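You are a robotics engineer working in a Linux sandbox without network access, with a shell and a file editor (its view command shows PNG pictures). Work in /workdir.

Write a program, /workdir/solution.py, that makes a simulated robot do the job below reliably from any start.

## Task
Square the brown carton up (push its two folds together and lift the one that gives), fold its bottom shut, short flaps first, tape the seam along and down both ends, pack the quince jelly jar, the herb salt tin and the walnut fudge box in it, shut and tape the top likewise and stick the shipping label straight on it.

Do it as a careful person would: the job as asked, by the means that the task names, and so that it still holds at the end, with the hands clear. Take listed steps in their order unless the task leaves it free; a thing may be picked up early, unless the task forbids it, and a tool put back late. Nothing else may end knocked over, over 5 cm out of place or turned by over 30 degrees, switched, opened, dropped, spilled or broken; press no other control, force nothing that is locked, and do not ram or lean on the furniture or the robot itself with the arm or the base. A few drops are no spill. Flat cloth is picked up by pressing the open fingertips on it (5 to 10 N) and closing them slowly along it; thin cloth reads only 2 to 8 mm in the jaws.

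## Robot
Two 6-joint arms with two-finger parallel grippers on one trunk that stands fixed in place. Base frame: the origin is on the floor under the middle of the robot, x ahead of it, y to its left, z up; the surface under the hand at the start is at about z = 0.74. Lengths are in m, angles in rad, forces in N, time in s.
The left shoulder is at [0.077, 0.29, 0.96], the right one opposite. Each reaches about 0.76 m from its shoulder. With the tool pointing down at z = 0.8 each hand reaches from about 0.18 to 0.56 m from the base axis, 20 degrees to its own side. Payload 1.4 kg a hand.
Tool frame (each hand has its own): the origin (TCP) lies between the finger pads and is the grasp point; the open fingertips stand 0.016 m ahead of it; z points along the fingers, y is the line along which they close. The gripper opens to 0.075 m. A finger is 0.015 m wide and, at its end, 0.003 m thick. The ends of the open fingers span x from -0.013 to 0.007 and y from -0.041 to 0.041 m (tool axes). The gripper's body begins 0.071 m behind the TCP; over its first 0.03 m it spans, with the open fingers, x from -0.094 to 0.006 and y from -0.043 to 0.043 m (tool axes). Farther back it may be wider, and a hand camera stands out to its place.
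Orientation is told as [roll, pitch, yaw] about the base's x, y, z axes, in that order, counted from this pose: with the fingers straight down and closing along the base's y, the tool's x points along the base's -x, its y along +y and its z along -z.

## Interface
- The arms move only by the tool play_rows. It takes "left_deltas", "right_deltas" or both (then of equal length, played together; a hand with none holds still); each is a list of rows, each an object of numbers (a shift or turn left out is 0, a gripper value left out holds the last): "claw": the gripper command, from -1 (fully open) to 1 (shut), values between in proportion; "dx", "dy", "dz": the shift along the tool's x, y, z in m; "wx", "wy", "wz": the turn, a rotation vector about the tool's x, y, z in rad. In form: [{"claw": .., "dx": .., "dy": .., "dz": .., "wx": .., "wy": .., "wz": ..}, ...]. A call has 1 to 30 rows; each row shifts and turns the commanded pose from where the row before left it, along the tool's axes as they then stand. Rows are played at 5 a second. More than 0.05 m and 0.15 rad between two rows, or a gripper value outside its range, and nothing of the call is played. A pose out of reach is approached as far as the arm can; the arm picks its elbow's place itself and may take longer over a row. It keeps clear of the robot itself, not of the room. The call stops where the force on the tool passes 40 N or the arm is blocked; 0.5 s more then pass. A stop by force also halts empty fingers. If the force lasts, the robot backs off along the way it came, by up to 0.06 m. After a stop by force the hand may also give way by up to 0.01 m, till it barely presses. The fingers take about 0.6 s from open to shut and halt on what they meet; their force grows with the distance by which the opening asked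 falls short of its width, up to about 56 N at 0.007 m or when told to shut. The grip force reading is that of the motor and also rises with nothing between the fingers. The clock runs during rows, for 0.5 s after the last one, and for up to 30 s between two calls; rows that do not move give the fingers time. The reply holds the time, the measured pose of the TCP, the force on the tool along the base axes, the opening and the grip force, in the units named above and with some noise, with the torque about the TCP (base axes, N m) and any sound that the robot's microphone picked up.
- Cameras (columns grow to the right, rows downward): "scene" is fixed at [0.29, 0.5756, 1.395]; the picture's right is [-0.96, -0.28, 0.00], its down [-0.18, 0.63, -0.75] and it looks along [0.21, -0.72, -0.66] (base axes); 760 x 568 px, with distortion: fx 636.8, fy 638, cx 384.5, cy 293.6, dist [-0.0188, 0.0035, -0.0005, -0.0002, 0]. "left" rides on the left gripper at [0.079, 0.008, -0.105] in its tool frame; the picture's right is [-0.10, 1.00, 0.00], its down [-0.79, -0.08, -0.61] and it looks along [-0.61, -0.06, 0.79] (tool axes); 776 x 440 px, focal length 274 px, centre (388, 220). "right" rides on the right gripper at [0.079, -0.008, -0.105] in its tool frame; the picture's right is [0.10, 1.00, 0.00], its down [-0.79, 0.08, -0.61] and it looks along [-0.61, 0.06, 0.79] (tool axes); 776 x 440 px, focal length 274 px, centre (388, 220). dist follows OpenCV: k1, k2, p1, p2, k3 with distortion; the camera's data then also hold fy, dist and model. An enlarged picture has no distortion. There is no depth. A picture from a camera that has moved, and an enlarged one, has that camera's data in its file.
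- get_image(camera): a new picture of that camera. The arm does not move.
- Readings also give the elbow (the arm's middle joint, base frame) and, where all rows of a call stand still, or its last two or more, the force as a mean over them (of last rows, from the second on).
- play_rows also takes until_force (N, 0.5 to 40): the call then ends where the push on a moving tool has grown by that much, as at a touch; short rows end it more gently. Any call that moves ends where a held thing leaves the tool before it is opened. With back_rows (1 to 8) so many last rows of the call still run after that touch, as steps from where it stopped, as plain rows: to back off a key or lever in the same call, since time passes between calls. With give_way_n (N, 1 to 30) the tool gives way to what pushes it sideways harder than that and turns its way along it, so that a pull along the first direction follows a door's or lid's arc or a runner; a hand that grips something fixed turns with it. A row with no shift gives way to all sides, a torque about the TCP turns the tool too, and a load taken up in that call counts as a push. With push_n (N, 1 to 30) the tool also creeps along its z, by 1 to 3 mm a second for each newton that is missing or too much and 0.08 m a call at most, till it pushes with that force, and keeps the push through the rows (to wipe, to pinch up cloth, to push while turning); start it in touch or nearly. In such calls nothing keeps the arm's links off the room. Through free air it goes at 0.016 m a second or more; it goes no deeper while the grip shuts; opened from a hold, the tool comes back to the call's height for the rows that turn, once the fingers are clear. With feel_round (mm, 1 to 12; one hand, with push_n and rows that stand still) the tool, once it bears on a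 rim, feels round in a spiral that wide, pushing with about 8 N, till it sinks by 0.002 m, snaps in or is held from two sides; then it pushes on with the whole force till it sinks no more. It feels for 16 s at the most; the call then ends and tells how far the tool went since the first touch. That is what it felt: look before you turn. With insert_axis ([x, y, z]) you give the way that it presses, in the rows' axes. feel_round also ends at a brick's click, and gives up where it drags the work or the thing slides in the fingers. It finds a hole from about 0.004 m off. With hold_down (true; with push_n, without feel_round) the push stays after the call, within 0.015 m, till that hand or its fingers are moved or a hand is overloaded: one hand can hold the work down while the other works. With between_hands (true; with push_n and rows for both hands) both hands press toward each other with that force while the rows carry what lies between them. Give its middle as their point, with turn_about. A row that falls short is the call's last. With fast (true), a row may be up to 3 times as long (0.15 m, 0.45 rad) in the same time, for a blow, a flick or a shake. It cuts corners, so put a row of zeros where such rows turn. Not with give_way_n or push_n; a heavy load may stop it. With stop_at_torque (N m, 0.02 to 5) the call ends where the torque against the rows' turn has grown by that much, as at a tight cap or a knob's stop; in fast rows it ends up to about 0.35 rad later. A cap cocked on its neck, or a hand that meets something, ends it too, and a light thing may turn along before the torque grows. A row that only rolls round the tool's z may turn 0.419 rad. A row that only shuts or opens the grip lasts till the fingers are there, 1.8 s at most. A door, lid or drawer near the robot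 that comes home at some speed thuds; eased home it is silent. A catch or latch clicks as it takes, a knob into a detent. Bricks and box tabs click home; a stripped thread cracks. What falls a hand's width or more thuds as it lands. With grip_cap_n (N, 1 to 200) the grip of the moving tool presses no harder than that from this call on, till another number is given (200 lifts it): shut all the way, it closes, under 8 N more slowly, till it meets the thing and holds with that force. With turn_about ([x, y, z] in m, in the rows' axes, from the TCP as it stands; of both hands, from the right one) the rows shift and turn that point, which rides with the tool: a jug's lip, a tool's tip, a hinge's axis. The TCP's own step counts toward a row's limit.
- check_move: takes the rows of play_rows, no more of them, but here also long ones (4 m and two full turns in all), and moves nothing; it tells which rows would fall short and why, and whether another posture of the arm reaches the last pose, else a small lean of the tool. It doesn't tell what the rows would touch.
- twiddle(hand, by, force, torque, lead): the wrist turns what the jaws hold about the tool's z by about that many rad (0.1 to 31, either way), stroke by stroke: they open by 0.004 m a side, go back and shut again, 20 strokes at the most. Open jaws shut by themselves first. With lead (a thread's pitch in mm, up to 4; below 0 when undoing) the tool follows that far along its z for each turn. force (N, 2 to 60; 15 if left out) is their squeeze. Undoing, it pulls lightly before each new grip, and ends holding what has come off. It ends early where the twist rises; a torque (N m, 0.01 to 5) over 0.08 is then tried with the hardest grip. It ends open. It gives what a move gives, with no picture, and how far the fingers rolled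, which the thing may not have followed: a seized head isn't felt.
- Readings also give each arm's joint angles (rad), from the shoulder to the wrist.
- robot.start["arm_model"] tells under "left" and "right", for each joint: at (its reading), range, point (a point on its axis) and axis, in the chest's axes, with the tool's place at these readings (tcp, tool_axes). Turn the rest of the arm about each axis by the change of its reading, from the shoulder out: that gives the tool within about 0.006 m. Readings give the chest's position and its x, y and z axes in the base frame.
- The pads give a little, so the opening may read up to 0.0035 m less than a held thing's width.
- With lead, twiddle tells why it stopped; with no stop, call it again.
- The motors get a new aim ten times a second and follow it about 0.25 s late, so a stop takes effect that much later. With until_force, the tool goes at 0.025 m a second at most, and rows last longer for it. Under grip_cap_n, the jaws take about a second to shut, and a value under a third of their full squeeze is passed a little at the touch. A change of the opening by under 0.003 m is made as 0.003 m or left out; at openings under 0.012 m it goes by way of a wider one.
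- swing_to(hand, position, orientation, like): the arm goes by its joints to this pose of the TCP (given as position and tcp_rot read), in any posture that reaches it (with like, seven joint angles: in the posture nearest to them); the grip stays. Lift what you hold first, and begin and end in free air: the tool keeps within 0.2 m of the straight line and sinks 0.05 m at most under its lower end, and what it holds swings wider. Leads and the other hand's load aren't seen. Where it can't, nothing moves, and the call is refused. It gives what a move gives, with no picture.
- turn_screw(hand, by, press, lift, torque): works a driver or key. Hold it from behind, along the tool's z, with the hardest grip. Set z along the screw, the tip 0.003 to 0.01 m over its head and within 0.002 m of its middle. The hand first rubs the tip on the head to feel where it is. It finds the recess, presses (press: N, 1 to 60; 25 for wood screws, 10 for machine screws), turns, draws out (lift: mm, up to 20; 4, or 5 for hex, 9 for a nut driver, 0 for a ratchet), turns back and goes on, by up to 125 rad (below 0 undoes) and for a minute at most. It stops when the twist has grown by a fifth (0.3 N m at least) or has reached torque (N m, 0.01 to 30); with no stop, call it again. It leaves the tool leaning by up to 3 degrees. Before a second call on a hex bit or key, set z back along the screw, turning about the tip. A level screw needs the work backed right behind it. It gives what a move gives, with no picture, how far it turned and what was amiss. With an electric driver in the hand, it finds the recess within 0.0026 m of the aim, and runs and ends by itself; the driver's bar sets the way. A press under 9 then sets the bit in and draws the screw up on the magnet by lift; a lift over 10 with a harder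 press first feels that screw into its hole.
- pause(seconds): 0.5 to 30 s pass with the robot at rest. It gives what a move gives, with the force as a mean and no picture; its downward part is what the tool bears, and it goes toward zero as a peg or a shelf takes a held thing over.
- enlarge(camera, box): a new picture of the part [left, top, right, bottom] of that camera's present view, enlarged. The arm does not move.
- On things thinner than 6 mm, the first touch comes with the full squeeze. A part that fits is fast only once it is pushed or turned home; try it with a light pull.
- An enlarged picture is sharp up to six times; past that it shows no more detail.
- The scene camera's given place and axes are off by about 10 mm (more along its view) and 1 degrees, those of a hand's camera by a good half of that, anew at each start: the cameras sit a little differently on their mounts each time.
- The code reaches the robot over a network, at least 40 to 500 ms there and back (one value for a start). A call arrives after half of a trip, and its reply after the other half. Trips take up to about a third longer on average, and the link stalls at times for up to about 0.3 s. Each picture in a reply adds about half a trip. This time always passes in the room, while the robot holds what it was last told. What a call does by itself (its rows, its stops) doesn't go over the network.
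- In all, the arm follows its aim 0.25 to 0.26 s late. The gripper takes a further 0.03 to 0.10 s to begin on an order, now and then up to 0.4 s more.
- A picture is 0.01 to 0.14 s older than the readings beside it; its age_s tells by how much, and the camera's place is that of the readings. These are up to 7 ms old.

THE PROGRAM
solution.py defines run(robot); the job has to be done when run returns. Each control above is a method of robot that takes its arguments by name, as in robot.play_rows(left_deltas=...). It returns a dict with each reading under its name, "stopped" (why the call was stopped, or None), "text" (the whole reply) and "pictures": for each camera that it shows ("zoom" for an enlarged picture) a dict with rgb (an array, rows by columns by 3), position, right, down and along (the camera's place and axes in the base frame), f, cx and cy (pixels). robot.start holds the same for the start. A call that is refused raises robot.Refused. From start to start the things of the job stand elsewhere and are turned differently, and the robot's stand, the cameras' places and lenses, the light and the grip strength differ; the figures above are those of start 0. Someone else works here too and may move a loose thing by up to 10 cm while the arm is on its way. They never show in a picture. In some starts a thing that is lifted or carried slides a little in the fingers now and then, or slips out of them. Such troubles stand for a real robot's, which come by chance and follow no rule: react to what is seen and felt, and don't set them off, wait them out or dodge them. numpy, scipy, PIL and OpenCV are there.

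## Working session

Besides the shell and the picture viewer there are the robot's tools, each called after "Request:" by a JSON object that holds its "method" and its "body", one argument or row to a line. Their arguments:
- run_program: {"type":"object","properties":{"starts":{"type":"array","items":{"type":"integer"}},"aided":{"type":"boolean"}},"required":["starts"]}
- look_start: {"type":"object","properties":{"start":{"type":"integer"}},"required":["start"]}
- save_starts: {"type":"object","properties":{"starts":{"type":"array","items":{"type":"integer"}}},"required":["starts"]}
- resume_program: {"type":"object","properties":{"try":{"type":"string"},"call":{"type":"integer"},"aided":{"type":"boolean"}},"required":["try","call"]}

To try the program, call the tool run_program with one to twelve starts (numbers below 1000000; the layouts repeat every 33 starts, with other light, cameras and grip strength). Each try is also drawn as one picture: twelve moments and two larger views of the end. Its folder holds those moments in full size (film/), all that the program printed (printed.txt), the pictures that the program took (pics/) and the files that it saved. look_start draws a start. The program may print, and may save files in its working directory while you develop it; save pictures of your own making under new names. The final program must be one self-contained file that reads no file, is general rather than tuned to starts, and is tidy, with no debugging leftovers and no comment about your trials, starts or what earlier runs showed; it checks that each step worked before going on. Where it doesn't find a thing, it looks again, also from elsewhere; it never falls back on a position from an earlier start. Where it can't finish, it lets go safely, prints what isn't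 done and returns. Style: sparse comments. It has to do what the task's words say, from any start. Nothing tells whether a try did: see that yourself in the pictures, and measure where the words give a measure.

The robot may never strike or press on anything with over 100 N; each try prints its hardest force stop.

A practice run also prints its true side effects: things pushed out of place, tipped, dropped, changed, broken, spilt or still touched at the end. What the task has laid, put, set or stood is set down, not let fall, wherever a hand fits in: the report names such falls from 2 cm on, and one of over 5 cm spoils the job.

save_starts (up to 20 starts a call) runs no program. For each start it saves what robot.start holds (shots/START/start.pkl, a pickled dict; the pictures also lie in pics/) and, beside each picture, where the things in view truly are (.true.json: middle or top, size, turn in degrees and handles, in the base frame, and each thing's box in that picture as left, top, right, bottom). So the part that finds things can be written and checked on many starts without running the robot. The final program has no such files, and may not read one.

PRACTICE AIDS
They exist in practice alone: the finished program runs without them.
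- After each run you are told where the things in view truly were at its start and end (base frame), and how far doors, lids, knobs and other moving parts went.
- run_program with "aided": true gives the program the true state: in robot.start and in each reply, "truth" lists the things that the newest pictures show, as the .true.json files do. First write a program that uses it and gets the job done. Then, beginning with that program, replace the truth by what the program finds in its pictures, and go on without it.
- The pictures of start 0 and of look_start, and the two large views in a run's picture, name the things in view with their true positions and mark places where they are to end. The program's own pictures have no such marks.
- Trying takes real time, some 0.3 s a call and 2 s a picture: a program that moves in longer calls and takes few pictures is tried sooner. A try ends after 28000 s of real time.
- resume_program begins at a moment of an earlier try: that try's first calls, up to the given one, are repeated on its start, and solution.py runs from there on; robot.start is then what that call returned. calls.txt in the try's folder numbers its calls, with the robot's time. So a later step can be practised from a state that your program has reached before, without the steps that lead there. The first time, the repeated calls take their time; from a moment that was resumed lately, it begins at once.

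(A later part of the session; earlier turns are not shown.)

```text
truly, at the start (base frame, m): brown carton middle [0.441, -0.183, 0.742], turned -95.0 degrees; quince jelly jar middle [0.452, 0.032, 0.777], turned -88.0 degrees; brown carton inside top [0.394, -0.178, 0.816], turned -95.0 degrees; herb salt tin middle [0.469, 0.134, 0.77], turned -97.0 degrees; walnut fudge box middle [0.365, 0.072, 0.758], turned -101.0 degrees; shipping label middle [0.55, 0.042, 0.815], turned -82.0 degrees; brown carton left bottom flap middle [0.358, -0.142, 0.748], turned to 0.0 degrees (shut 90.0, open 0.0); brown carton front bottom flap middle [0.351, -0.174, 0.742], turned to 0.0 degrees (shut 90.0, open 0.0); brown carton left wall middle [0.444, -0.15, 0.748], turned to 2.0 degrees (shut 90.0, open 0.0); brown carton back bottom flap middle [0.337, -0.319, 0.751], turned to 0.0 degrees (shut 90.0, open 0.0); brown carton right bottom flap middle [0.338, -0.351, 0.744], turned to -0.0 degrees (shut 90.0, open 0.0); brown carton back wall middle [0.427, -0.327, 0.751], turned to 178.0 degrees (shut 90.0, open 0.0); brown carton right wall middle [0.424, -0.36, 0.744], turned to 2.0 degrees (shut 90.0, open 0.0); brown carton left top flap middle [0.529, -0.158, 0.748], turned to 0.0 degrees (shut 90.0, open 0.0); brown carton front top flap middle [0.53, -0.191, 0.742], turned to 0.0 degrees (shut 90.0, open 0.0); brown carton back top flap middle [0.517, -0.335, 0.751], turned to 0.0 degrees (shut 90.0, open 0.0)
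truly, at the end (base frame, m): brown carton middle [0.434, -0.257, 0.795], turned 132.0 degrees; shipping label middle [0.512, -0.186, 0.85], turned -139.0 degrees; brown carton front top flap middle [0.461, -0.232, 0.848], turned to 90.2 degrees (shut 90.0, open 0.0); brown carton right top flap middle [0.441, -0.152, 0.844], turned to 90.0 degrees (shut 90.0, open 0.0); brown carton right wall middle [0.415, -0.126, 0.795], turned to 87.7 degrees (shut 90.0, open 0.0); brown carton back top flap middle [0.513, -0.178, 0.848], turned to 90.3 degrees (shut 90.0, open 0.0); brown carton left top flap middle [0.533, -0.258, 0.844], turned to 90.0 degrees (shut 90.0, open 0.0); brown carton front bottom flap middle [0.461, -0.232, 0.742], turned to 90.0 degrees (shut 90.0, open 0.0); brown carton back wall middle [0.54, -0.153, 0.795], turned to 92.3 degrees (shut 90.0, open 0.0); brown carton left wall middle [0.559, -0.284, 0.795], turned to 87.7 degrees (shut 90.0, open 0.0)
truly, parts that move: brown carton left bottom flap turns from 90 (shut) to 0 (open) degrees: 0 at the start, 0 to 142 on the way, 89.7 at the end; brown carton front bottom flap turns from 90 (shut) to 0 (open) degrees: 0 at the start, -14.8 to 90.3 on the way, 90 at the end; brown carton left wall turns from 90 (shut) to 0 (open) degrees: 2 at the start, 2 to 135 on the way, 87.7 at the end; brown carton back bottom flap turns from 90 (shut) to 0 (open) degrees: 0 at the start, -19.1 to 90.4 on the way, 90 at the end; brown carton right bottom flap turns from 90 (shut) to 0 (open) degrees: -0 at the start, -0 to 146.6 on the way, 89.7 at the end; brown carton back wall turns from 90 (shut) to 0 (open) degrees: 178 at the start, 45 to 178 on the way, 92.3 at the end; brown carton right wall turns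 from 90 (shut) to 0 (open) degrees: 2 at the start, 2 to 135 on the way, 87.7 at the end; brown carton left top flap turns from 90 (shut) to 0 (open) degrees: 0 at the start, -1.5 to 146.2 on the way, 90 at the end

start 169: the program ran to its end; ended at 685 s after 418 calls; force stops 0; side effects: none; picture: runs/097_start169/film.png
truly, at the start (base frame, m): brown carton middle [0.491, -0.227, 0.742], turned -78.0 degrees; quince jelly jar middle [0.43, -0.026, 0.777], turned -83.0 degrees; brown carton inside top [0.445, -0.237, 0.816], turned -78.0 degrees; herb salt tin middle [0.452, 0.089, 0.77], turned -75.0 degrees; walnut fudge box middle [0.325, -0.05, 0.758], turned 148.0 degrees; shipping label middle [0.554, -0.035, 0.815], turned -88.0 degrees; brown carton left bottom flap middle [0.4, -0.213, 0.748], turned to 0.0 degrees (shut 90.0, open 0.0); brown carton front bottom flap middle [0.403, -0.246, 0.742], turned to 0.0 degrees (shut 90.0, open 0.0); brown carton back bottom flap middle [0.433, -0.387, 0.751], turned to 0.0 degrees (shut 90.0, open 0.0); brown carton left wall middle [0.484, -0.195, 0.748], turned to 2.0 degrees (shut 90.0, open 0.0); brown carton right bottom flap middle [0.444, -0.418, 0.744], turned to -0.0 degrees (shut 90.0, open 0.0); brown carton back wall middle [0.521, -0.369, 0.751], turned to 178.0 degrees (shut 90.0, open 0.0); brown carton right wall middle [0.528, -0.401, 0.744], turned to 2.0 degrees (shut 90.0, open 0.0); brown carton left top flap middle [0.569, -0.177, 0.748], turned to 0.0 degrees (shut 90.0, open 0.0); brown carton front top flap middle [0.579, -0.208, 0.742], turned to 0.0 degrees (shut 90.0, open 0.0); label stand middle [0.584, -0.034, 0.777], turned -88.0 degrees
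truly, at the end (base frame, m): brown carton middle [0.494, -0.154, 0.793], turned 110.0 degrees; quince jelly jar middle [0.349, 0.083, 0.777], turned -74.0 degrees; herb salt tin middle [0.452, 0.089, 0.77], turned -75.0 degrees; walnut fudge box middle [0.305, 0.203, 0.758], turned 150.0 degrees; shipping label middle [0.554, -0.035, 0.815], turned -88.0 degrees; brown carton back top flap middle [0.37, -0.208, 0.901], turned to 1.1 degrees (shut 90.0, open 0.0); brown carton back wall middle [0.45, -0.183, 0.932], turned to 91.4 degrees (shut 90.0, open 0.0); brown carton right top flap middle [0.359, -0.093, 0.845], turned to 0.6 degrees (shut 90.0, open 0.0); brown carton left top flap middle [0.431, -0.293, 0.822], turned to -0.8 degrees (shut 90.0, open 0.0); brown carton back bottom flap middle [0.508, -0.16, 0.916], turned to 90.3 degrees (shut 90.0, open 0.0); brown carton right wall middle [0.436, -0.068, 0.875], turned to 88.6 degrees (shut 90.0, open 0.0); brown carton left wall middle [0.508, -0.268, 0.851], turned to 88.6 degrees (shut 90.0, open 0.0); brown carton right bottom flap middle [0.493, -0.089, 0.888], turned to 90.0 degrees (shut 90.0, open 0.0); brown carton front top flap middle [0.413, -0.18, 0.764], turned to 2.3 degrees (shut 90.0, open 0.0); brown carton front bottom flap middle [0.531, -0.147, 0.846], turned to 90.3 degrees (shut 90.0, open 0.0)
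truly, parts that move: brown carton left bottom flap turns from 90 (shut) to 0 (open) degrees: 0 at the start, 0 to 141.6 on the way, 90 at the end; brown carton front bottom flap turns from 90 (shut) to 0 (open) degrees: 0 at the start, -15.4 to 90.3 on the way, 90.3 at the end; brown carton back bottom flap turns from 90 (shut) to 0 (open) degrees: 0 at the start, -18.4 to 90.4 on the way, 90.3 at the end; brown carton left wall turns from 90 (shut) to 0 (open) degrees: 2 at the start, 2 to 135 on the way, 88.6 at the end; brown carton right bottom flap turns from 90 (shut) to 0 (open) degrees: -0 at the start, -0 to 141.6 on the way, 90 at the end; brown carton back wall turns from 90 (shut) to 0 (open) degrees: 178 at the start, 45 to 178 on the way, 91.4 at the end; brown carton right wall turns from 90 (shut) to 0 (open) degrees: 2 at the start, 2 to 135 on the way, 88.6 at the end; brown carton left top flap turns from 90 (shut) to 0 (open) degrees: 0 at the start, -0.9 to 0 on the way, -0.8 at the end

start 170: the program ran to its end; ended at 1085 s after 611 calls; force stops 0; side effects: none; picture: runs/097_start170/film.png
truly, at the start (base frame, m): brown carton middle [0.521, -0.193, 0.742], turned -63.0 degrees; quince jelly jar middle [0.48, 0.084, 0.777], turned -100.0 degrees; brown carton inside top [0.479, -0.214, 0.816], turned -63.0 degrees; herb salt tin middle [0.509, 0.181, 0.77], turned -92.0 degrees; walnut fudge box middle [0.391, 0.123, 0.758], turned -75.0 degrees; shipping label middle [0.624, 0.106, 0.815], turned -102.0 degrees; brown carton left bottom flap middle [0.429, -0.202, 0.748], turned to 0.0 degrees (shut 90.0, open 0.0); brown carton front bottom flap middle [0.441, -0.233, 0.742], turned to 0.0 degrees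 (shut 90.0, open 0.0); brown carton left wall middle [0.506, -0.164, 0.748], turned to 2.0 degrees (shut 90.0, open 0.0); brown carton left top flap middle [0.583, -0.125, 0.748], turned to 0.0 degrees (shut 90.0, open 0.0); brown carton back bottom flap middle [0.506, -0.363, 0.751], turned to 0.0 degrees (shut 90.0, open 0.0); brown carton front top flap middle [0.601, -0.152, 0.742], turned to 0.0 degrees (shut 90.0, open 0.0); brown carton back wall middle [0.586, -0.322, 0.751], turned to 178.0 degrees (shut 90.0, open 0.0); brown carton right bottom flap middle [0.524, -0.39, 0.744], turned to -0.0 degrees (shut 90.0, open 0.0)
truly, at the end (base frame, m): brown carton middle [0.433, -0.256, 0.795], turned 132.0 degrees; shipping label middle [0.514, -0.184, 0.85], turned -140.0 degrees; brown carton front top flap middle [0.461, -0.231, 0.848], turned to 90.2 degrees (shut 90.0, open 0.0); brown carton right top flap middle [0.442, -0.152, 0.844], turned to 89.9 degrees (shut 90.0, open 0.0); brown carton right wall middle [0.416, -0.125, 0.795], turned to 88.2 degrees (shut 90.0, open 0.0); brown carton back top flap middle [0.514, -0.179, 0.848], turned to 90.3 degrees (shut 90.0, open 0.0); brown carton left top flap middle [0.533, -0.258, 0.844], turned to 89.9 degrees (shut 90.0, open 0.0); brown carton front bottom flap middle [0.461, -0.231, 0.742], turned to 90.0 degrees (shut 90.0, open 0.0); brown carton back wall middle [0.541, -0.154, 0.795], turned to 91.8 degrees (shut 90.0, open 0.0); brown carton left wall middle [0.558, -0.285, 0.795], turned to 88.2 degrees (shut 90.0, open 0.0)
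truly, parts that move: brown carton left bottom flap turns from 90 (shut) to 0 (open) degrees: 0 at the start, 0 to 142.2 on the way, 89.7 at the end; brown carton front bottom flap turns from 90 (shut) to 0 (open) degrees: 0 at the start, -16 to 90.3 on the way, 90 at the end; brown carton left wall turns from 90 (shut) to 0 (open) degrees: 2 at the start, 2 to 135 on the way, 88.2 at the end; brown carton left top flap turns from 90 (shut) to 0 (open) degrees: 0 at the start, -1 to 146.4 on the way, 89.9 at the end; brown carton back bottom flap turns from 90 (shut) to 0 (open) degrees: 0 at the start, -17.4 to 90.4 on the way, 90 at the end; brown carton front top flap turns from 90 (shut) to 0 (open) degrees: 0 at the start, -0.5 to 90.4 on the way, 90.2 at the end; brown carton back wall turns from 90 (shut) to 0 (open) degrees: 178 at the start, 45 to 178 on the way, 91.8 at the end; brown carton right bottom flap turns from 90 (shut) to 0 (open) degrees: -0 at the start, -0 to 147 on the way, 89.7 at the end

start 176: the program ran to its end; ended at 765 s after 494 calls; force stops 0; side effects: none; picture: runs/097_start176/film.png
truly, at the start (base frame, m): brown carton middle [0.408, -0.154, 0.742], turned -63.0 degrees; quince jelly jar middle [0.406, 0.098, 0.777], turned -67.0 degrees; brown carton inside top [0.366, -0.175, 0.816], turned -63.0 degrees; herb salt tin middle [0.418, 0.211, 0.77], turned -56.0 degrees; walnut fudge box middle [0.269, 0.144, 0.758], turned -151.0 degrees; shipping label middle [0.539, 0.139, 0.815], turned -92.0 degrees; brown carton left bottom flap middle [0.316, -0.164, 0.748], turned to 0.0 degrees (shut 90.0, open 0.0); brown carton left wall middle [0.393, -0.125, 0.748], turned to 2.0 degrees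 (shut 90.0, open 0.0); brown carton front bottom flap middle [0.327, -0.195, 0.742], turned to 0.0 degrees (shut 90.0, open 0.0); brown carton left top flap middle [0.47, -0.086, 0.748], turned to 0.0 degrees (shut 90.0, open 0.0); brown carton front top flap middle [0.488, -0.113, 0.742], turned to 0.0 degrees (shut 90.0, open 0.0); brown carton back bottom flap middle [0.393, -0.324, 0.751], turned to 0.0 degrees (shut 90.0, open 0.0); brown carton back wall middle [0.473, -0.283, 0.751], turned to 178.0 degrees (shut 90.0, open 0.0); label stand middle [0.568, 0.138, 0.777], turned -92.0 degrees; brown carton right bottom flap middle [0.411, -0.351, 0.744], turned to -0.0 degrees (shut 90.0, open 0.0); brown carton back top flap middle [0.553, -0.243, 0.751], turned to 0.0 degrees (shut 90.0, open 0.0)
truly, at the end (base frame, m): brown carton middle [0.43, -0.253, 0.795], turned 132.0 degrees; quince jelly jar middle [0.388, 0.124, 0.777], turned -67.0 degrees; herb salt tin middle [0.418, 0.211, 0.77], turned -56.0 degrees; walnut fudge box middle [0.269, 0.144, 0.758], turned -151.0 degrees; shipping label middle [0.539, 0.139, 0.815], turned -92.0 degrees; brown carton front top flap middle [0.43, -0.252, 0.885], turned to 0.2 degrees (shut 90.0, open 0.0); brown carton right top flap middle [0.411, -0.122, 0.881], turned to 0.6 degrees (shut 90.0, open 0.0); brown carton right wall middle [0.411, -0.122, 0.795], turned to 87.8 degrees (shut 90.0, open 0.0); brown carton back top flap middle [0.536, -0.148, 0.885], turned to 0.2 degrees (shut 90.0, open 0.0); brown carton left top flap middle [0.556, -0.28, 0.881], turned to -1.0 degrees (shut 90.0, open 0.0); brown carton right bottom flap middle [0.436, -0.148, 0.746], turned to 89.9 degrees (shut 90.0, open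 0.0); brown carton front bottom flap middle [0.457, -0.228, 0.742], turned to 90.3 degrees (shut 90.0, open 0.0); brown carton back wall middle [0.536, -0.148, 0.795], turned to 92.2 degrees (shut 90.0, open 0.0); brown carton left wall middle [0.555, -0.279, 0.795], turned to 87.8 degrees (shut 90.0, open 0.0)
truly, parts that move: brown carton left bottom flap turns from 90 (shut) to 0 (open) degrees: 0 at the start, 0 to 141.5 on the way, 89.9 at the end; brown carton left wall turns from 90 (shut) to 0 (open) degrees: 2 at the start, 2 to 135 on the way, 87.8 at the end; brown carton front bottom flap turns from 90 (shut) to 0 (open) degrees: 0 at the start, -14 to 90.3 on the way, 90.3 at the end; brown carton left top flap turns from 90 (shut) to 0 (open) degrees: 0 at the start, -1.1 to 0 on the way, -1 at the end; brown carton front top flap turns from 90 (shut) to 0 (open) degrees: 0 at the start, -0.2 to 3.5 on the way, 0.2 at the end; brown carton back bottom flap turns from 90 (shut) to 0 (open) degrees: 0 at the start, -20.9 to 90.3 on the way, 90.2 at the end; brown carton back wall turns from 90 (shut) to 0 (open) degrees: 178 at the start, 45 to 178 on the way, 92.2 at the end; brown carton right bottom flap turns from 90 (shut) to 0 (open) degrees: -0 at the start, -0 to 147.1 on the way, 89.9 at the end

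start 182: the program ran to its end; ended at 1088 s after 662 calls; force stops 0; side effects: none; picture: runs/097_start182/film.png
truly, at the start (base frame, m): brown carton middle [0.475, -0.179, 0.742], turned -75.0 degrees; quince jelly jar middle [0.468, 0.086, 0.777], turned -88.0 degrees; brown carton inside top [0.43, -0.191, 0.816], turned -75.0 degrees; herb salt tin middle [0.442, 0.177, 0.77], turned -105.0 degrees; walnut fudge box middle [0.319, 0.128, 0.758], turned 90.0 degrees; shipping label middle [0.57, 0.093, 0.815], turned -81.0 degrees; brown carton left bottom flap middle [0.383, -0.169, 0.748], turned to 0.0 degrees (shut 90.0, open 0.0); brown carton front bottom flap middle [0.388, -0.202, 0.742], turned to 0.0 degrees (shut 90.0, open 0.0); brown carton left wall middle [0.467, -0.147, 0.748], turned to 2.0 degrees (shut 90.0, open 0.0); brown carton back bottom flap middle [0.425, -0.342, 0.751], turned to 0.0 degrees (shut 90.0, open 0.0); brown carton back wall middle [0.512, -0.319, 0.751], turned to 178.0 degrees (shut 90.0, open 0.0); brown carton left top flap middle [0.55, -0.125, 0.748], turned to 0.0 degrees (shut 90.0, open 0.0); brown carton front top flap middle [0.562, -0.156, 0.742], turned to 0.0 degrees (shut 90.0, open 0.0); brown carton back top flap middle [0.599, -0.296, 0.751], turned to 0.0 degrees (shut 90.0, open 0.0); red tape gun middle [0.5, -0.485, 0.769], turned -10.0 degrees; label stand middle [0.599, 0.098, 0.777], turned -81.0 degrees
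truly, at the end (base frame, m): brown carton middle [0.443, -0.258, 0.795], turned 132.0 degrees; shipping label middle [0.473, -0.234, 0.85], turned -136.0 degrees; brown carton front top flap middle [0.47, -0.233, 0.848], turned to 90.2 degrees (shut 90.0, open 0.0); brown carton right top flap middle [0.45, -0.155, 0.844], turned to 89.9 degrees (shut 90.0, open 0.0); brown carton right wall middle [0.425, -0.128, 0.795], turned to 88.9 degrees (shut 90.0, open 0.0); brown carton back top flap middle [0.523, -0.181, 0.848], turned to 90.2 degrees (shut 90.0, open 0.0); brown carton left top flap middle [0.543, -0.259, 0.844], turned to 89.9 degrees (shut 90.0, open 0.0); brown carton back wall middle [0.551, -0.156, 0.795], turned to 91.1 degrees (shut 90.0, open 0.0); brown carton left wall middle [0.569, -0.286, 0.795], turned to 88.9 degrees (shut 90.0, open 0.0)
truly, parts that move: brown carton left bottom flap turns from 90 (shut) to 0 (open) degrees: 0 at the start, 0 to 144.1 on the way, 89.7 at the end; brown carton front bottom flap turns from 90 (shut) to 0 (open) degrees: 0 at the start, -17.4 to 90.2 on the way, 90 at the end; brown carton left wall turns from 90 (shut) to 0 (open) degrees: 2 at the start, 2 to 135 on the way, 88.9 at the end; brown carton back bottom flap turns from 90 (shut) to 0 (open) degrees: 0 at the start, -16.1 to 90.4 on the way, 90 at the end; brown carton back wall turns from 90 (shut) to 0 (open) degrees: 178 at the start, 45 to 178 on the way, 91.1 at the end; brown carton left top flap turns from 90 (shut) to 0 (open) degrees: 0 at the start, -1.1 to 134.5 on the way, 89.9 at the end; brown carton front top flap turns from 90 (shut) to 0 (open) degrees: 0 at the start, 0 to 90.3 on the way, 90.2 at the end; brown carton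 back top flap turns from 90 (shut) to 0 (open) degrees: 0 at the start, -0.2 to 90.3 on the way, 90.2 at the end

start 187: the program ran to its end; ended at 1166 s after 701 calls; force stops 0; side effects: none; picture: runs/097_start187/film.png
truly, at the start (base frame, m): brown carton middle [0.478, -0.128, 0.742], turned -61.0 degrees; quince jelly jar middle [0.492, 0.051, 0.777], turned -103.0 degrees; brown carton inside top [0.436, -0.151, 0.816], turned -61.0 degrees; herb salt tin middle [0.483, 0.14, 0.77], turned -105.0 degrees; walnut fudge box middle [0.384, 0.078, 0.758], turned 113.0 degrees; shipping label middle [0.612, 0.091, 0.815], turned -119.0 degrees; brown carton left bottom flap middle [0.386, -0.141, 0.748], turned to 0.0 degrees (shut 90.0, open 0.0); brown carton front bottom flap middle [0.399, -0.171, 0.742], turned to 0.0 degrees (shut 90.0, open 0.0); brown carton left wall middle [0.462, -0.1, 0.748], turned to 2.0 degrees (shut 90.0, open 0.0); brown carton back bottom flap middle [0.468, -0.299, 0.751], turned to 0.0 degrees (shut 90.0, open 0.0); brown carton left top flap middle [0.538, -0.059, 0.748], turned to 0.0 degrees (shut 90.0, open 0.0); brown carton right bottom flap middle [0.487, -0.326, 0.744], turned to -0.0 degrees (shut 90.0, open 0.0); brown carton back wall middle [0.547, -0.256, 0.751], turned to 178.0 degrees (shut 90.0, open 0.0); brown carton front top flap middle [0.557, -0.085, 0.742], turned to 0.0 degrees (shut 90.0, open 0.0); brown carton right wall middle [0.563, -0.285, 0.744], turned to 2.0 degrees (shut 90.0, open 0.0); brown carton back top flap middle [0.626, -0.213, 0.751], turned to 0.0 degrees (shut 90.0, open 0.0)
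truly, at the end (base frame, m): brown carton middle [0.432, -0.252, 0.795], turned 132.0 degrees; shipping label middle [0.512, -0.179, 0.85], turned -138.0 degrees; brown carton front top flap middle [0.459, -0.227, 0.848], turned to 90.2 degrees (shut 90.0, open 0.0); brown carton right top flap middle [0.439, -0.149, 0.844], turned to 90.0 degrees (shut 90.0, open 0.0); brown carton right wall middle [0.414, -0.122, 0.795], turned to 88.9 degrees (shut 90.0, open 0.0); brown carton back top flap middle [0.513, -0.175, 0.848], turned to 90.3 degrees (shut 90.0, open 0.0); brown carton left top flap middle [0.533, -0.253, 0.844], turned to 90.0 degrees (shut 90.0, open 0.0); brown carton front bottom flap middle [0.459, -0.227, 0.742], turned to 90.0 degrees (shut 90.0, open 0.0); brown carton left wall middle [0.558, -0.28, 0.795], turned to 88.9 degrees (shut 90.0, open 0.0); brown carton back wall middle [0.54, -0.15, 0.795], turned to 91.1 degrees (shut 90.0, open 0.0)
truly, parts that move: brown carton left bottom flap turns from 90 (shut) to 0 (open) degrees: 0 at the start, 0 to 142.4 on the way, 89.7 at the end; brown carton front bottom flap turns from 90 (shut) to 0 (open) degrees: 0 at the start, -17.4 to 90.3 on the way, 90 at the end; brown carton left wall turns from 90 (shut) to 0 (open) degrees: 2 at the start, 2 to 135 on the way, 88.9 at the end; brown carton back bottom flap turns from 90 (shut) to 0 (open) degrees: 0 at the start, -17.3 to 90.4 on the way, 90 at the end; brown carton left top flap turns from 90 (shut) to 0 (open) degrees: 0 at the start, -1.2 to 142.7 on the way, 90 at the end; brown carton right bottom flap turns from 90 (shut) to 0 (open) degrees: -0 at the start, -0 to 146.3 on the way, 89.7 at the end; brown carton back wall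 turns from 90 (shut) to 0 (open) degrees: 178 at the start, 45 to 178 on the way, 91.1 at the end; brown carton front top flap turns from 90 (shut) to 0 (open) degrees: 0 at the start, -3.1 to 90.3 on the way, 90.2 at the end
```

```bash
cd /workdir; for s in 175 181 169 176; do echo "== $s"; grep -E "HITCH|BAD|SHORT|stopped|FAILED|thud|MARK|Error|Traceback" runs/097_start$s/log.txt | cut -c1-200 | tail -22; done
```

```text
== 175
MARK s0 call 45
MARK s1 call 58
MARK half call 133
MARK stood call 149
MARK s2 call 165
MARK short0 call 185
MARK s3 call 238
MARK ready0 call 259
MARK s4 call 316
FAILED 5 it does not come out as it should
== 181
  SHORT 352 press let_be left hand out of reach, approached as far as the arm can
  SHORT 353 press let_be left hand out of reach, approached as far as the arm can
  SHORT 354 press let_be left hand out of reach, approached as far as the arm can
  SHORT 355 grip let_go left hand out of reach, approached as far as the arm can
  SHORT 356 grip let_go left hand out of reach, approached as far as the arm can
  SHORT 357 grip let_go left hand out of reach, approached as far as the arm can
  SHORT 358 grip let_go left hand out of reach, approached as far as the arm can
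[367 613s] persist [ 438 -241  795] yaw=163 up=-1.00 wall=91.8  | err=[ 0.7  1.7 71.5] rot=[ 0.  -0.  -0.4] wall-0.8 rb+89 bb+89 fb+89 lb+90 bt-90 lt-92 slr:0.57/2.1 BAD
  SHORT 368 sweep travel left hand out of reach, approached as far as the arm can
  SHORT 369 sweep travel left hand out of reach, approached as far as the arm can
[369 619s] HITCH the left hand fell short
[370 619s] (HITCH the left hand fell short) [ 438 -241  795] yaw=163 up=-1.00 wall=91.8  l:[ 35 -34 168] e=[0 0 0] r:[178  72 225] e=[-2  1  1]
  SHORT 371 press let_be left hand out of reach, approached as far as the arm can
  SHORT 372 press let_be left hand out of reach, approached as far as the arm can
[383 637s] persist [ 438 -241  795] yaw=163 up=-1.00 wall=91.8  | err=[ 0.5  1.8 71.5] rot=[ 0.  -0.  -0.4] wall-0.5 rb+89 bb+89 fb+89 lb+90 bt-90 lt-92 slr:0.58/2.1 BAD
  SHORT 384 sweep travel left hand out of reach, approached as far as the arm can
  SHORT 385 sweep travel left hand out of reach, approached as far as the arm can
[385 643s] HITCH the left hand fell short
[386 643s] (HITCH the left hand fell short) [ 438 -241  795] yaw=163 up=-1.00 wall=91.8  l:[ 35 -32 171] e=[0 0 0] r:[178  72 225] e=[-1  1  0]
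[397 658s] persist [ 438 -241  795] yaw=163 up=-1.00 wall=91.8  | err=[ 0.2  1.8 71.5] rot=[ 0.  -0.  -0.4] wall-0.3 rb+89 bb+89 fb+89 lb+90 bt-90 lt-92 slr:0.57/2.0 BAD
[400 658s] taped [ 438 -241  795] yaw=163 up=-1.00 wall=91.8  | err=[ 0.3  1.8 71.5] rot=[ 0.  -0.  -0.4] wall-0.1 rb+89 bb+89 fb+89 lb+90 bt-90 lt-92 slr:0.59/2.0 BAD
FAILED 4 the left hand fell short
== 169
MARK s0 call 45
  TEXT 52 stopped in row 7 (right hand): the held thing left the tool; the commanded pose is now the measured one
[52 118s] HITCH the arm was stopped (stopped in row 7 (right hand): the held thing left the tool; the commanded pose is now the measured one)
[53 118s] (HITCH the arm was stopped (stopped in row 7 (right hand): the held thing left the tool; the commanded pose is now the measured one)) [ 501 -299  746] yaw=-78 up=-0.00 wall=2.0  l:[-732  -75
Starting afresh, since the arm was stopped (stopped in row 7 (right hand): the held thing left the tool; the commanded pose is now the measured one).
MARK s1 call 81
MARK half call 160
MARK stood call 176
  SHORT 188 square_up next_step left hand out of reach, approached as far as the arm can
MARK s2 call 209
MARK short0 call 230
MARK s3 call 285
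MARK ready0 call 308
MARK s4 call 365
[396 641s] HITCH the carton is not to be seen as it should stand
[397 641s] (HITCH the carton is not to be seen as it should stand) [ 467 -169  863] yaw=110 up=-0.34 wall=88.6 bb=90 fb=90 rb=90 l:[515   4 287] e=[2 0 1] r:[ 18 150 357] e=[ 0 -2  2]
  SHORT 404 move let_be right hand out of reach, approached as far as the arm can
  SHORT 405 move let_be right hand out of reach, approached as far as the arm can
FAILED 5 the carton is not to be seen as it should stand
== 176
MARK short0 call 176
MARK s3 call 229
MARK ready0 call 251
[305 498s] HITCH the tape does not run all the way
[306 498s] (HITCH the tape does not run all the way) [ 439 -175  866] yaw=137 up=-1.00 wall=87.8  l:[ 452 -175  193] e=[-1 -3 -1] r:[-180  479 -102] e=[-3  5  2]
MARK ready0 call 337
MARK s4 call 396
MARK s5 call 417
  SHORT 437 move pick_up left hand out of reach, approached as far as the arm can
  SHORT 438 move pick_up left hand out of reach, approached as far as the arm can
  SHORT 439 move pick_up left hand out of reach, approached as far as the arm can
[439 710s] HITCH the left hand fell short
[440 710s] (HITCH the left hand fell short) [ 483 -202  795] yaw=133 up=-1.00 wall=92.2  l:[399 -79 -63] e=[0 0 0] r:[121 209 224] e=[ 1 -2 -1]
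[451 726s] HITCH the left hand finds no way to take the box
[452 726s] (HITCH the left hand finds no way to take the box) [ 483 -202  795] yaw=133 up=-1.00 wall=92.2  l:[ 515 -131  270] e=[3 0 5] r:[122 211 223] e=[ 2 -1 -1]
[462 736s] HITCH the left hand finds no way to take the box
[463 736s] (HITCH the left hand finds no way to take the box) [ 483 -202  795] yaw=133 up=-1.00 wall=92.2  l:[ 516 -131  271] e=[ 3 -1  6] r:[122 211 223] e=[ 2 -1 -2]
[473 746s] HITCH the left hand finds no way to take the box
[474 746s] (HITCH the left hand finds no way to take the box) [ 483 -202  795] yaw=133 up=-1.00 wall=92.2  l:[ 516 -132  272] e=[ 4 -1  6] r:[123 211 222] e=[ 2 -1 -3]
[484 756s] HITCH the left hand finds no way to take the box
[485 756s] (HITCH the left hand finds no way to take the box) [ 483 -202  795] yaw=133 up=-1.00 wall=92.2  l:[ 516 -132  272] e=[ 4 -1  7] r:[123 212 222] e=[ 2  0 -3]
FAILED 6 the left hand finds no way to take the box
```

```bash
cd /workdir && for s in 168 179 183 185 167 170 182 187; do echo "== $s"; grep -E "HITCH|BAD|SHORT|stopped|FAILED|thud|Error|Traceback" runs/097_start$s/log.txt | cut -c1-200 | tail -12; done
```

```text
== 168
== 179
  TEXT 112 stopped in row 4 (right hand): the held thing left the tool; the commanded pose is now the measured one
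  TEXT 340 stopped in row 1 (left hand): the held thing left the tool; the commanded pose is now the measured one
[340 502s] HITCH the arm was stopped (stopped in row 1 (left hand): the held thing left the tool; the commanded pose is now the measured one)
[341 502s] (HITCH the arm was stopped (stopped in row 1 (left hand): the held thing left the tool; the commanded pose is now the measured one)) [ 481 -201  795] yaw=132 up=-1.00 wall=92.3  l:[ 388 -14
Starting afresh, since the arm was stopped (stopped in row 1 (left hand): the held thing left the tool; the commanded pose is now the measured one).
[349 508s] HITCH a thing slipped out of the fingers
[350 508s] (HITCH a thing slipped out of the fingers) [ 481 -201  795] yaw=132 up=-1.00 wall=92.3  l:[ 387 -145  -61] e=[1 0 1] r:[114 214 223] e=[ 0  0 -1]
== 183
  TEXT 71 stopped in row 4 (left hand): the held thing left the tool; the commanded pose is now the measured one
[71 164s] HITCH the arm was stopped (stopped in row 4 (left hand): the held thing left the tool; the commanded pose is now the measured one)
[72 164s] (HITCH the arm was stopped (stopped in row 4 (left hand): the held thing left the tool; the commanded pose is now the measured one)) [ 421 -286  746] yaw=-83 up=0.00 wall=2.0  l:[-213  -77  
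Starting afresh, since the arm was stopped (stopped in row 4 (left hand): the held thing left the tool; the commanded pose is now the measured one).
  SHORT 79 move let_be right hand out of reach, approached as far as the arm can
[116 232s] HITCH the flat carton lies out of reach
[117 232s] (HITCH the flat carton lies out of reach) [ 422 -283  746] yaw=-85 up=0.00 wall=2.0  l:[-113   49   52] e=[1 0 3] r:[264   0  57] e=[-5  3  1]
== 185
  TEXT 135 stopped in row 3 (right hand): the held thing left the tool; the commanded pose is now the measured one
== 167
  TEXT 226 stopped in row 4 (right hand): the held thing left the tool; the commanded pose is now the measured one
[226 412s] HITCH the arm was stopped (stopped in row 4 (right hand): the held thing left the tool; the commanded pose is now the measured one)
[227 412s] (HITCH the arm was stopped (stopped in row 4 (right hand): the held thing left the tool; the commanded pose is now the measured one)) [ 441 -175  866] yaw=134 up=-1.00 wall=87.4 bb=88 fb=87
Starting afresh, since the arm was stopped (stopped in row 4 (right hand): the held thing left the tool; the commanded pose is now the measured one).
  TEXT 630 stopped in row 4 (right hand): the held thing left the tool; the commanded pose is now the measured one
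[630 1111s] HITCH the arm was stopped (stopped in row 4 (right hand): the held thing left the tool; the commanded pose is now the measured one)
[631 1111s] (HITCH the arm was stopped (stopped in row 4 (right hand): the held thing left the tool; the commanded pose is now the measured one)) [ 483 -204  795] yaw=132 up=-1.00 wall=92.3 bb=90 fb=9
Starting afresh, since the arm was stopped (stopped in row 4 (right hand): the held thing left the tool; the commanded pose is now the measured one).
== 170
== 182
== 187
```

```bash
cd /workdir && sed -n '/MARK s4/,$p' runs/097_start175/log.txt | cut -c1-230 | head -70
```

```text
MARK s4 call 316
[320 496s] turn_over? [ 449 -168  866] yaw=140 up=-1.00 wall=87.4 bb=90 fb=90 lb=90 rb=90 | err=[-0.8 -0.3  0.1] rot=[-0.   0.  -0.3] wall+0.6  slr:0.79/1.8 
[325 502s] (turn 10) [ 449 -166  871] yaw=134 up=-1.00 wall=87.4 bb=90 fb=90 lb=90 rb=90 l:[107   2 -48] e=[-1 -7  7] r:[-110    5  -46] e=[-1  3 -1]
[327 505s] (turn 36) [ 440 -165  881] yaw=127 up=-0.99 wall=87.4 bb=90 fb=90 lb=90 rb=90 l:[107   2 -47] e=[ 3 -6 -3] r:[-111   12  -29] e=[ 0 -1 -1]
[329 507s] (turn 65) [ 432 -171  872] yaw=113 up=-1.00 wall=87.4 bb=90 fb=90 lb=90 rb=90 l:[104   2 -44] e=[ 0 -6 -1] r:[-113   12  -30] e=[0 1 0]
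[331 510s] (turn 90) [ 430 -177  866] yaw=115 up=-1.00 wall=87.4 bb=90 fb=90 lb=90 rb=90 l:[105   1 -82] e=[-2  1 18] r:[-112   12 -103] e=[-3  1 -3]
[337 518s] turn_over [ 429 -177  866] yaw=115 up=-1.00 wall=87.4 bb=90 fb=90 lb=90 rb=90 | err=[-1.1 -0.8  0.2] rot=[-0.   0.  -0.4] wall+0.2  slr:0.63/1.8 
[341 524s] turn_over? [ 429 -177  866] yaw=115 up=-1.00 wall=87.4 bb=90 fb=90 lb=90 rb=90 | err=[-1.3  0.6  0.2] rot=[-0.   0.  -0.4] wall+0.1  slr:0.78/1.9 
[345 530s] (turn 10) [ 442 -174  890] yaw=117 up=-0.97 wall=87.4 bb=90 fb=90 lb=90 rb=90 l:[107  -1 -78] e=[-1 -4  5] r:[-110   18  -63] e=[-3 -2 -1]
[347 532s] (turn 36) [ 443 -168  880] yaw=114 up=0.11 wall=87.4 bb=90 fb=90 lb=90 rb=90 l:[110  17  78] e=[ 1 -1  3] r:[-107   23  110] e=[-2 -1 -1]
[349 535s] (turn 65) [ 439 -167  862] yaw=112 up=0.28 wall=87.4 bb=90 fb=90 lb=90 rb=90 l:[110  21  84] e=[1 0 3] r:[-107   29  116] e=[-2 -1  0]
[351 537s] (turn 90) [ 446 -170  816] yaw=112 up=-0.00 wall=87.4 bb=90 fb=90 lb=90 rb=90 l:[111  23  85] e=[1 0 4] r:[-109   22   81] e=[-2  0  0]
[357 545s] turn_over [ 445 -169  816] yaw=112 up=-0.00 wall=87.4 bb=90 fb=90 | err=[-0.7 -1.8 -0.1] rot=[-0.   0.  -0.3] wall-0.3  slr:0.54/1.7 
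[361 551s] turn_over? [ 445 -169  816] yaw=112 up=-0.00 wall=87.4 bb=90 fb=90 | err=[-0.4  0.3 -0.1] rot=[-0.   0.  -0.3] wall-0.1  slr:0.76/1.7 
[365 556s] (turn 10) [ 451 -168  825] yaw=112 up=-0.00 wall=87.4 bb=90 fb=90 l:[112  23  93] e=[-1 -5  6] r:[-107   30  107] e=[-4 -3  1]
[367 559s] (turn 36) [ 447 -166  836] yaw=112 up=0.09 wall=87.4 bb=90 fb=90 l:[112  24  92] e=[ 0 -3  5] r:[-106   29  119] e=[-3 -3  0]
[369 561s] (turn 65) [ 448 -166  827] yaw=112 up=0.01 wall=87.4 bb=90 fb=90 l:[112  26  92] e=[ 1 -1 -1] r:[-107   26  117] e=[-1 -1  2]
[371 563s] (turn 90) [ 450 -170  816] yaw=113 up=0.00 wall=87.4 bb=90 fb=90 l:[111  26  89] e=[-2  1  8] r:[-109   25   81] e=[-5 -4  0]
[377 572s] turn_over [ 450 -169  816] yaw=113 up=-0.00 wall=87.4 bb=90 fb=90 | err=[-1.2 -2.1 -0.1] rot=[-0.   0.  -0.1] wall-0.5  slr:0.55/1.7 
[381 578s] turn_over? [ 450 -169  816] yaw=113 up=-0.00 wall=87.4 bb=90 fb=90 | err=[-0.4  0.7 -0.1] rot=[-0.   0.  -0.2] wall-0.1  slr:0.73/1.7 
[386 584s] (turn 10) [ 456 -166  833] yaw=113 up=0.04 wall=87.4 bb=90 fb=90 l:[110  26  79] e=[ 0 -6  6] r:[-107   34  100] e=[-2 -1 -2]
[388 587s] (turn 36) [ 447 -168  843] yaw=113 up=0.41 wall=87.4 bb=90 fb=90 l:[111  24  78] e=[ 1 -2  2] r:[-107   36   99] e=[-3 -1  1]
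[390 589s] (turn 65) [ 445 -168  837] yaw=112 up=0.40 wall=87.4 bb=90 fb=90 lb=90 l:[111  26  76] e=[ 2 -1 -2] r:[-108   30   93] e=[-1  0  3]
[392 591s] (turn 90) [ 452 -166  818] yaw=113 up=-0.00 wall=87.4 bb=90 fb=90 l:[111  29  75] e=[ 1  0 -2] r:[-109   30   81] e=[-2 -3  0]
[398 599s] turn_over [ 452 -166  816] yaw=113 up=0.00 wall=87.4 bb=90 fb=90 | err=[-0.9 -2.  -0.1] rot=[-0.1 -0.1  0.1] wall-0.4  slr:0.61/1.6 
[402 606s] turn_over? [ 452 -166  816] yaw=113 up=0.00 wall=87.4 bb=90 fb=90 | err=[-0.8  0.2 -0.1] rot=[-0.1 -0.1  0.1] wall-0.1  slr:0.72/1.8 
[407 612s] (turn 10) [ 456 -166  826] yaw=114 up=0.00 wall=87.4 bb=90 fb=90 l:[112  23  91] e=[-2 -5  6] r:[-107   30  105] e=[-4 -3  0]
[409 614s] (turn 36) [ 450 -165  836] yaw=113 up=0.11 wall=87.4 bb=90 fb=90 l:[111  23  90] e=[ 0 -3  3] r:[-107   31  117] e=[-3 -3 -1]
[411 617s] (turn 65) [ 450 -166  829] yaw=112 up=0.02 wall=87.4 bb=90 fb=90 l:[111  26  89] e=[ 0 -1  0] r:[-107   27  114] e=[-3 -2  1]
[413 619s] (turn 90) [ 451 -170  816] yaw=113 up=-0.00 wall=87.4 bb=90 fb=90 l:[112  27  86] e=[-1  0  5] r:[-109   26   80] e=[-5 -3 -1]
[419 627s] turn_over [ 451 -169  816] yaw=112 up=-0.00 wall=87.4 bb=90 fb=90 | err=[-1.  -2.  -0.1] rot=[-0.   0.   0.1] wall-0.4  slr:0.59/1.7 
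FAILED 5 it does not come out as it should
```

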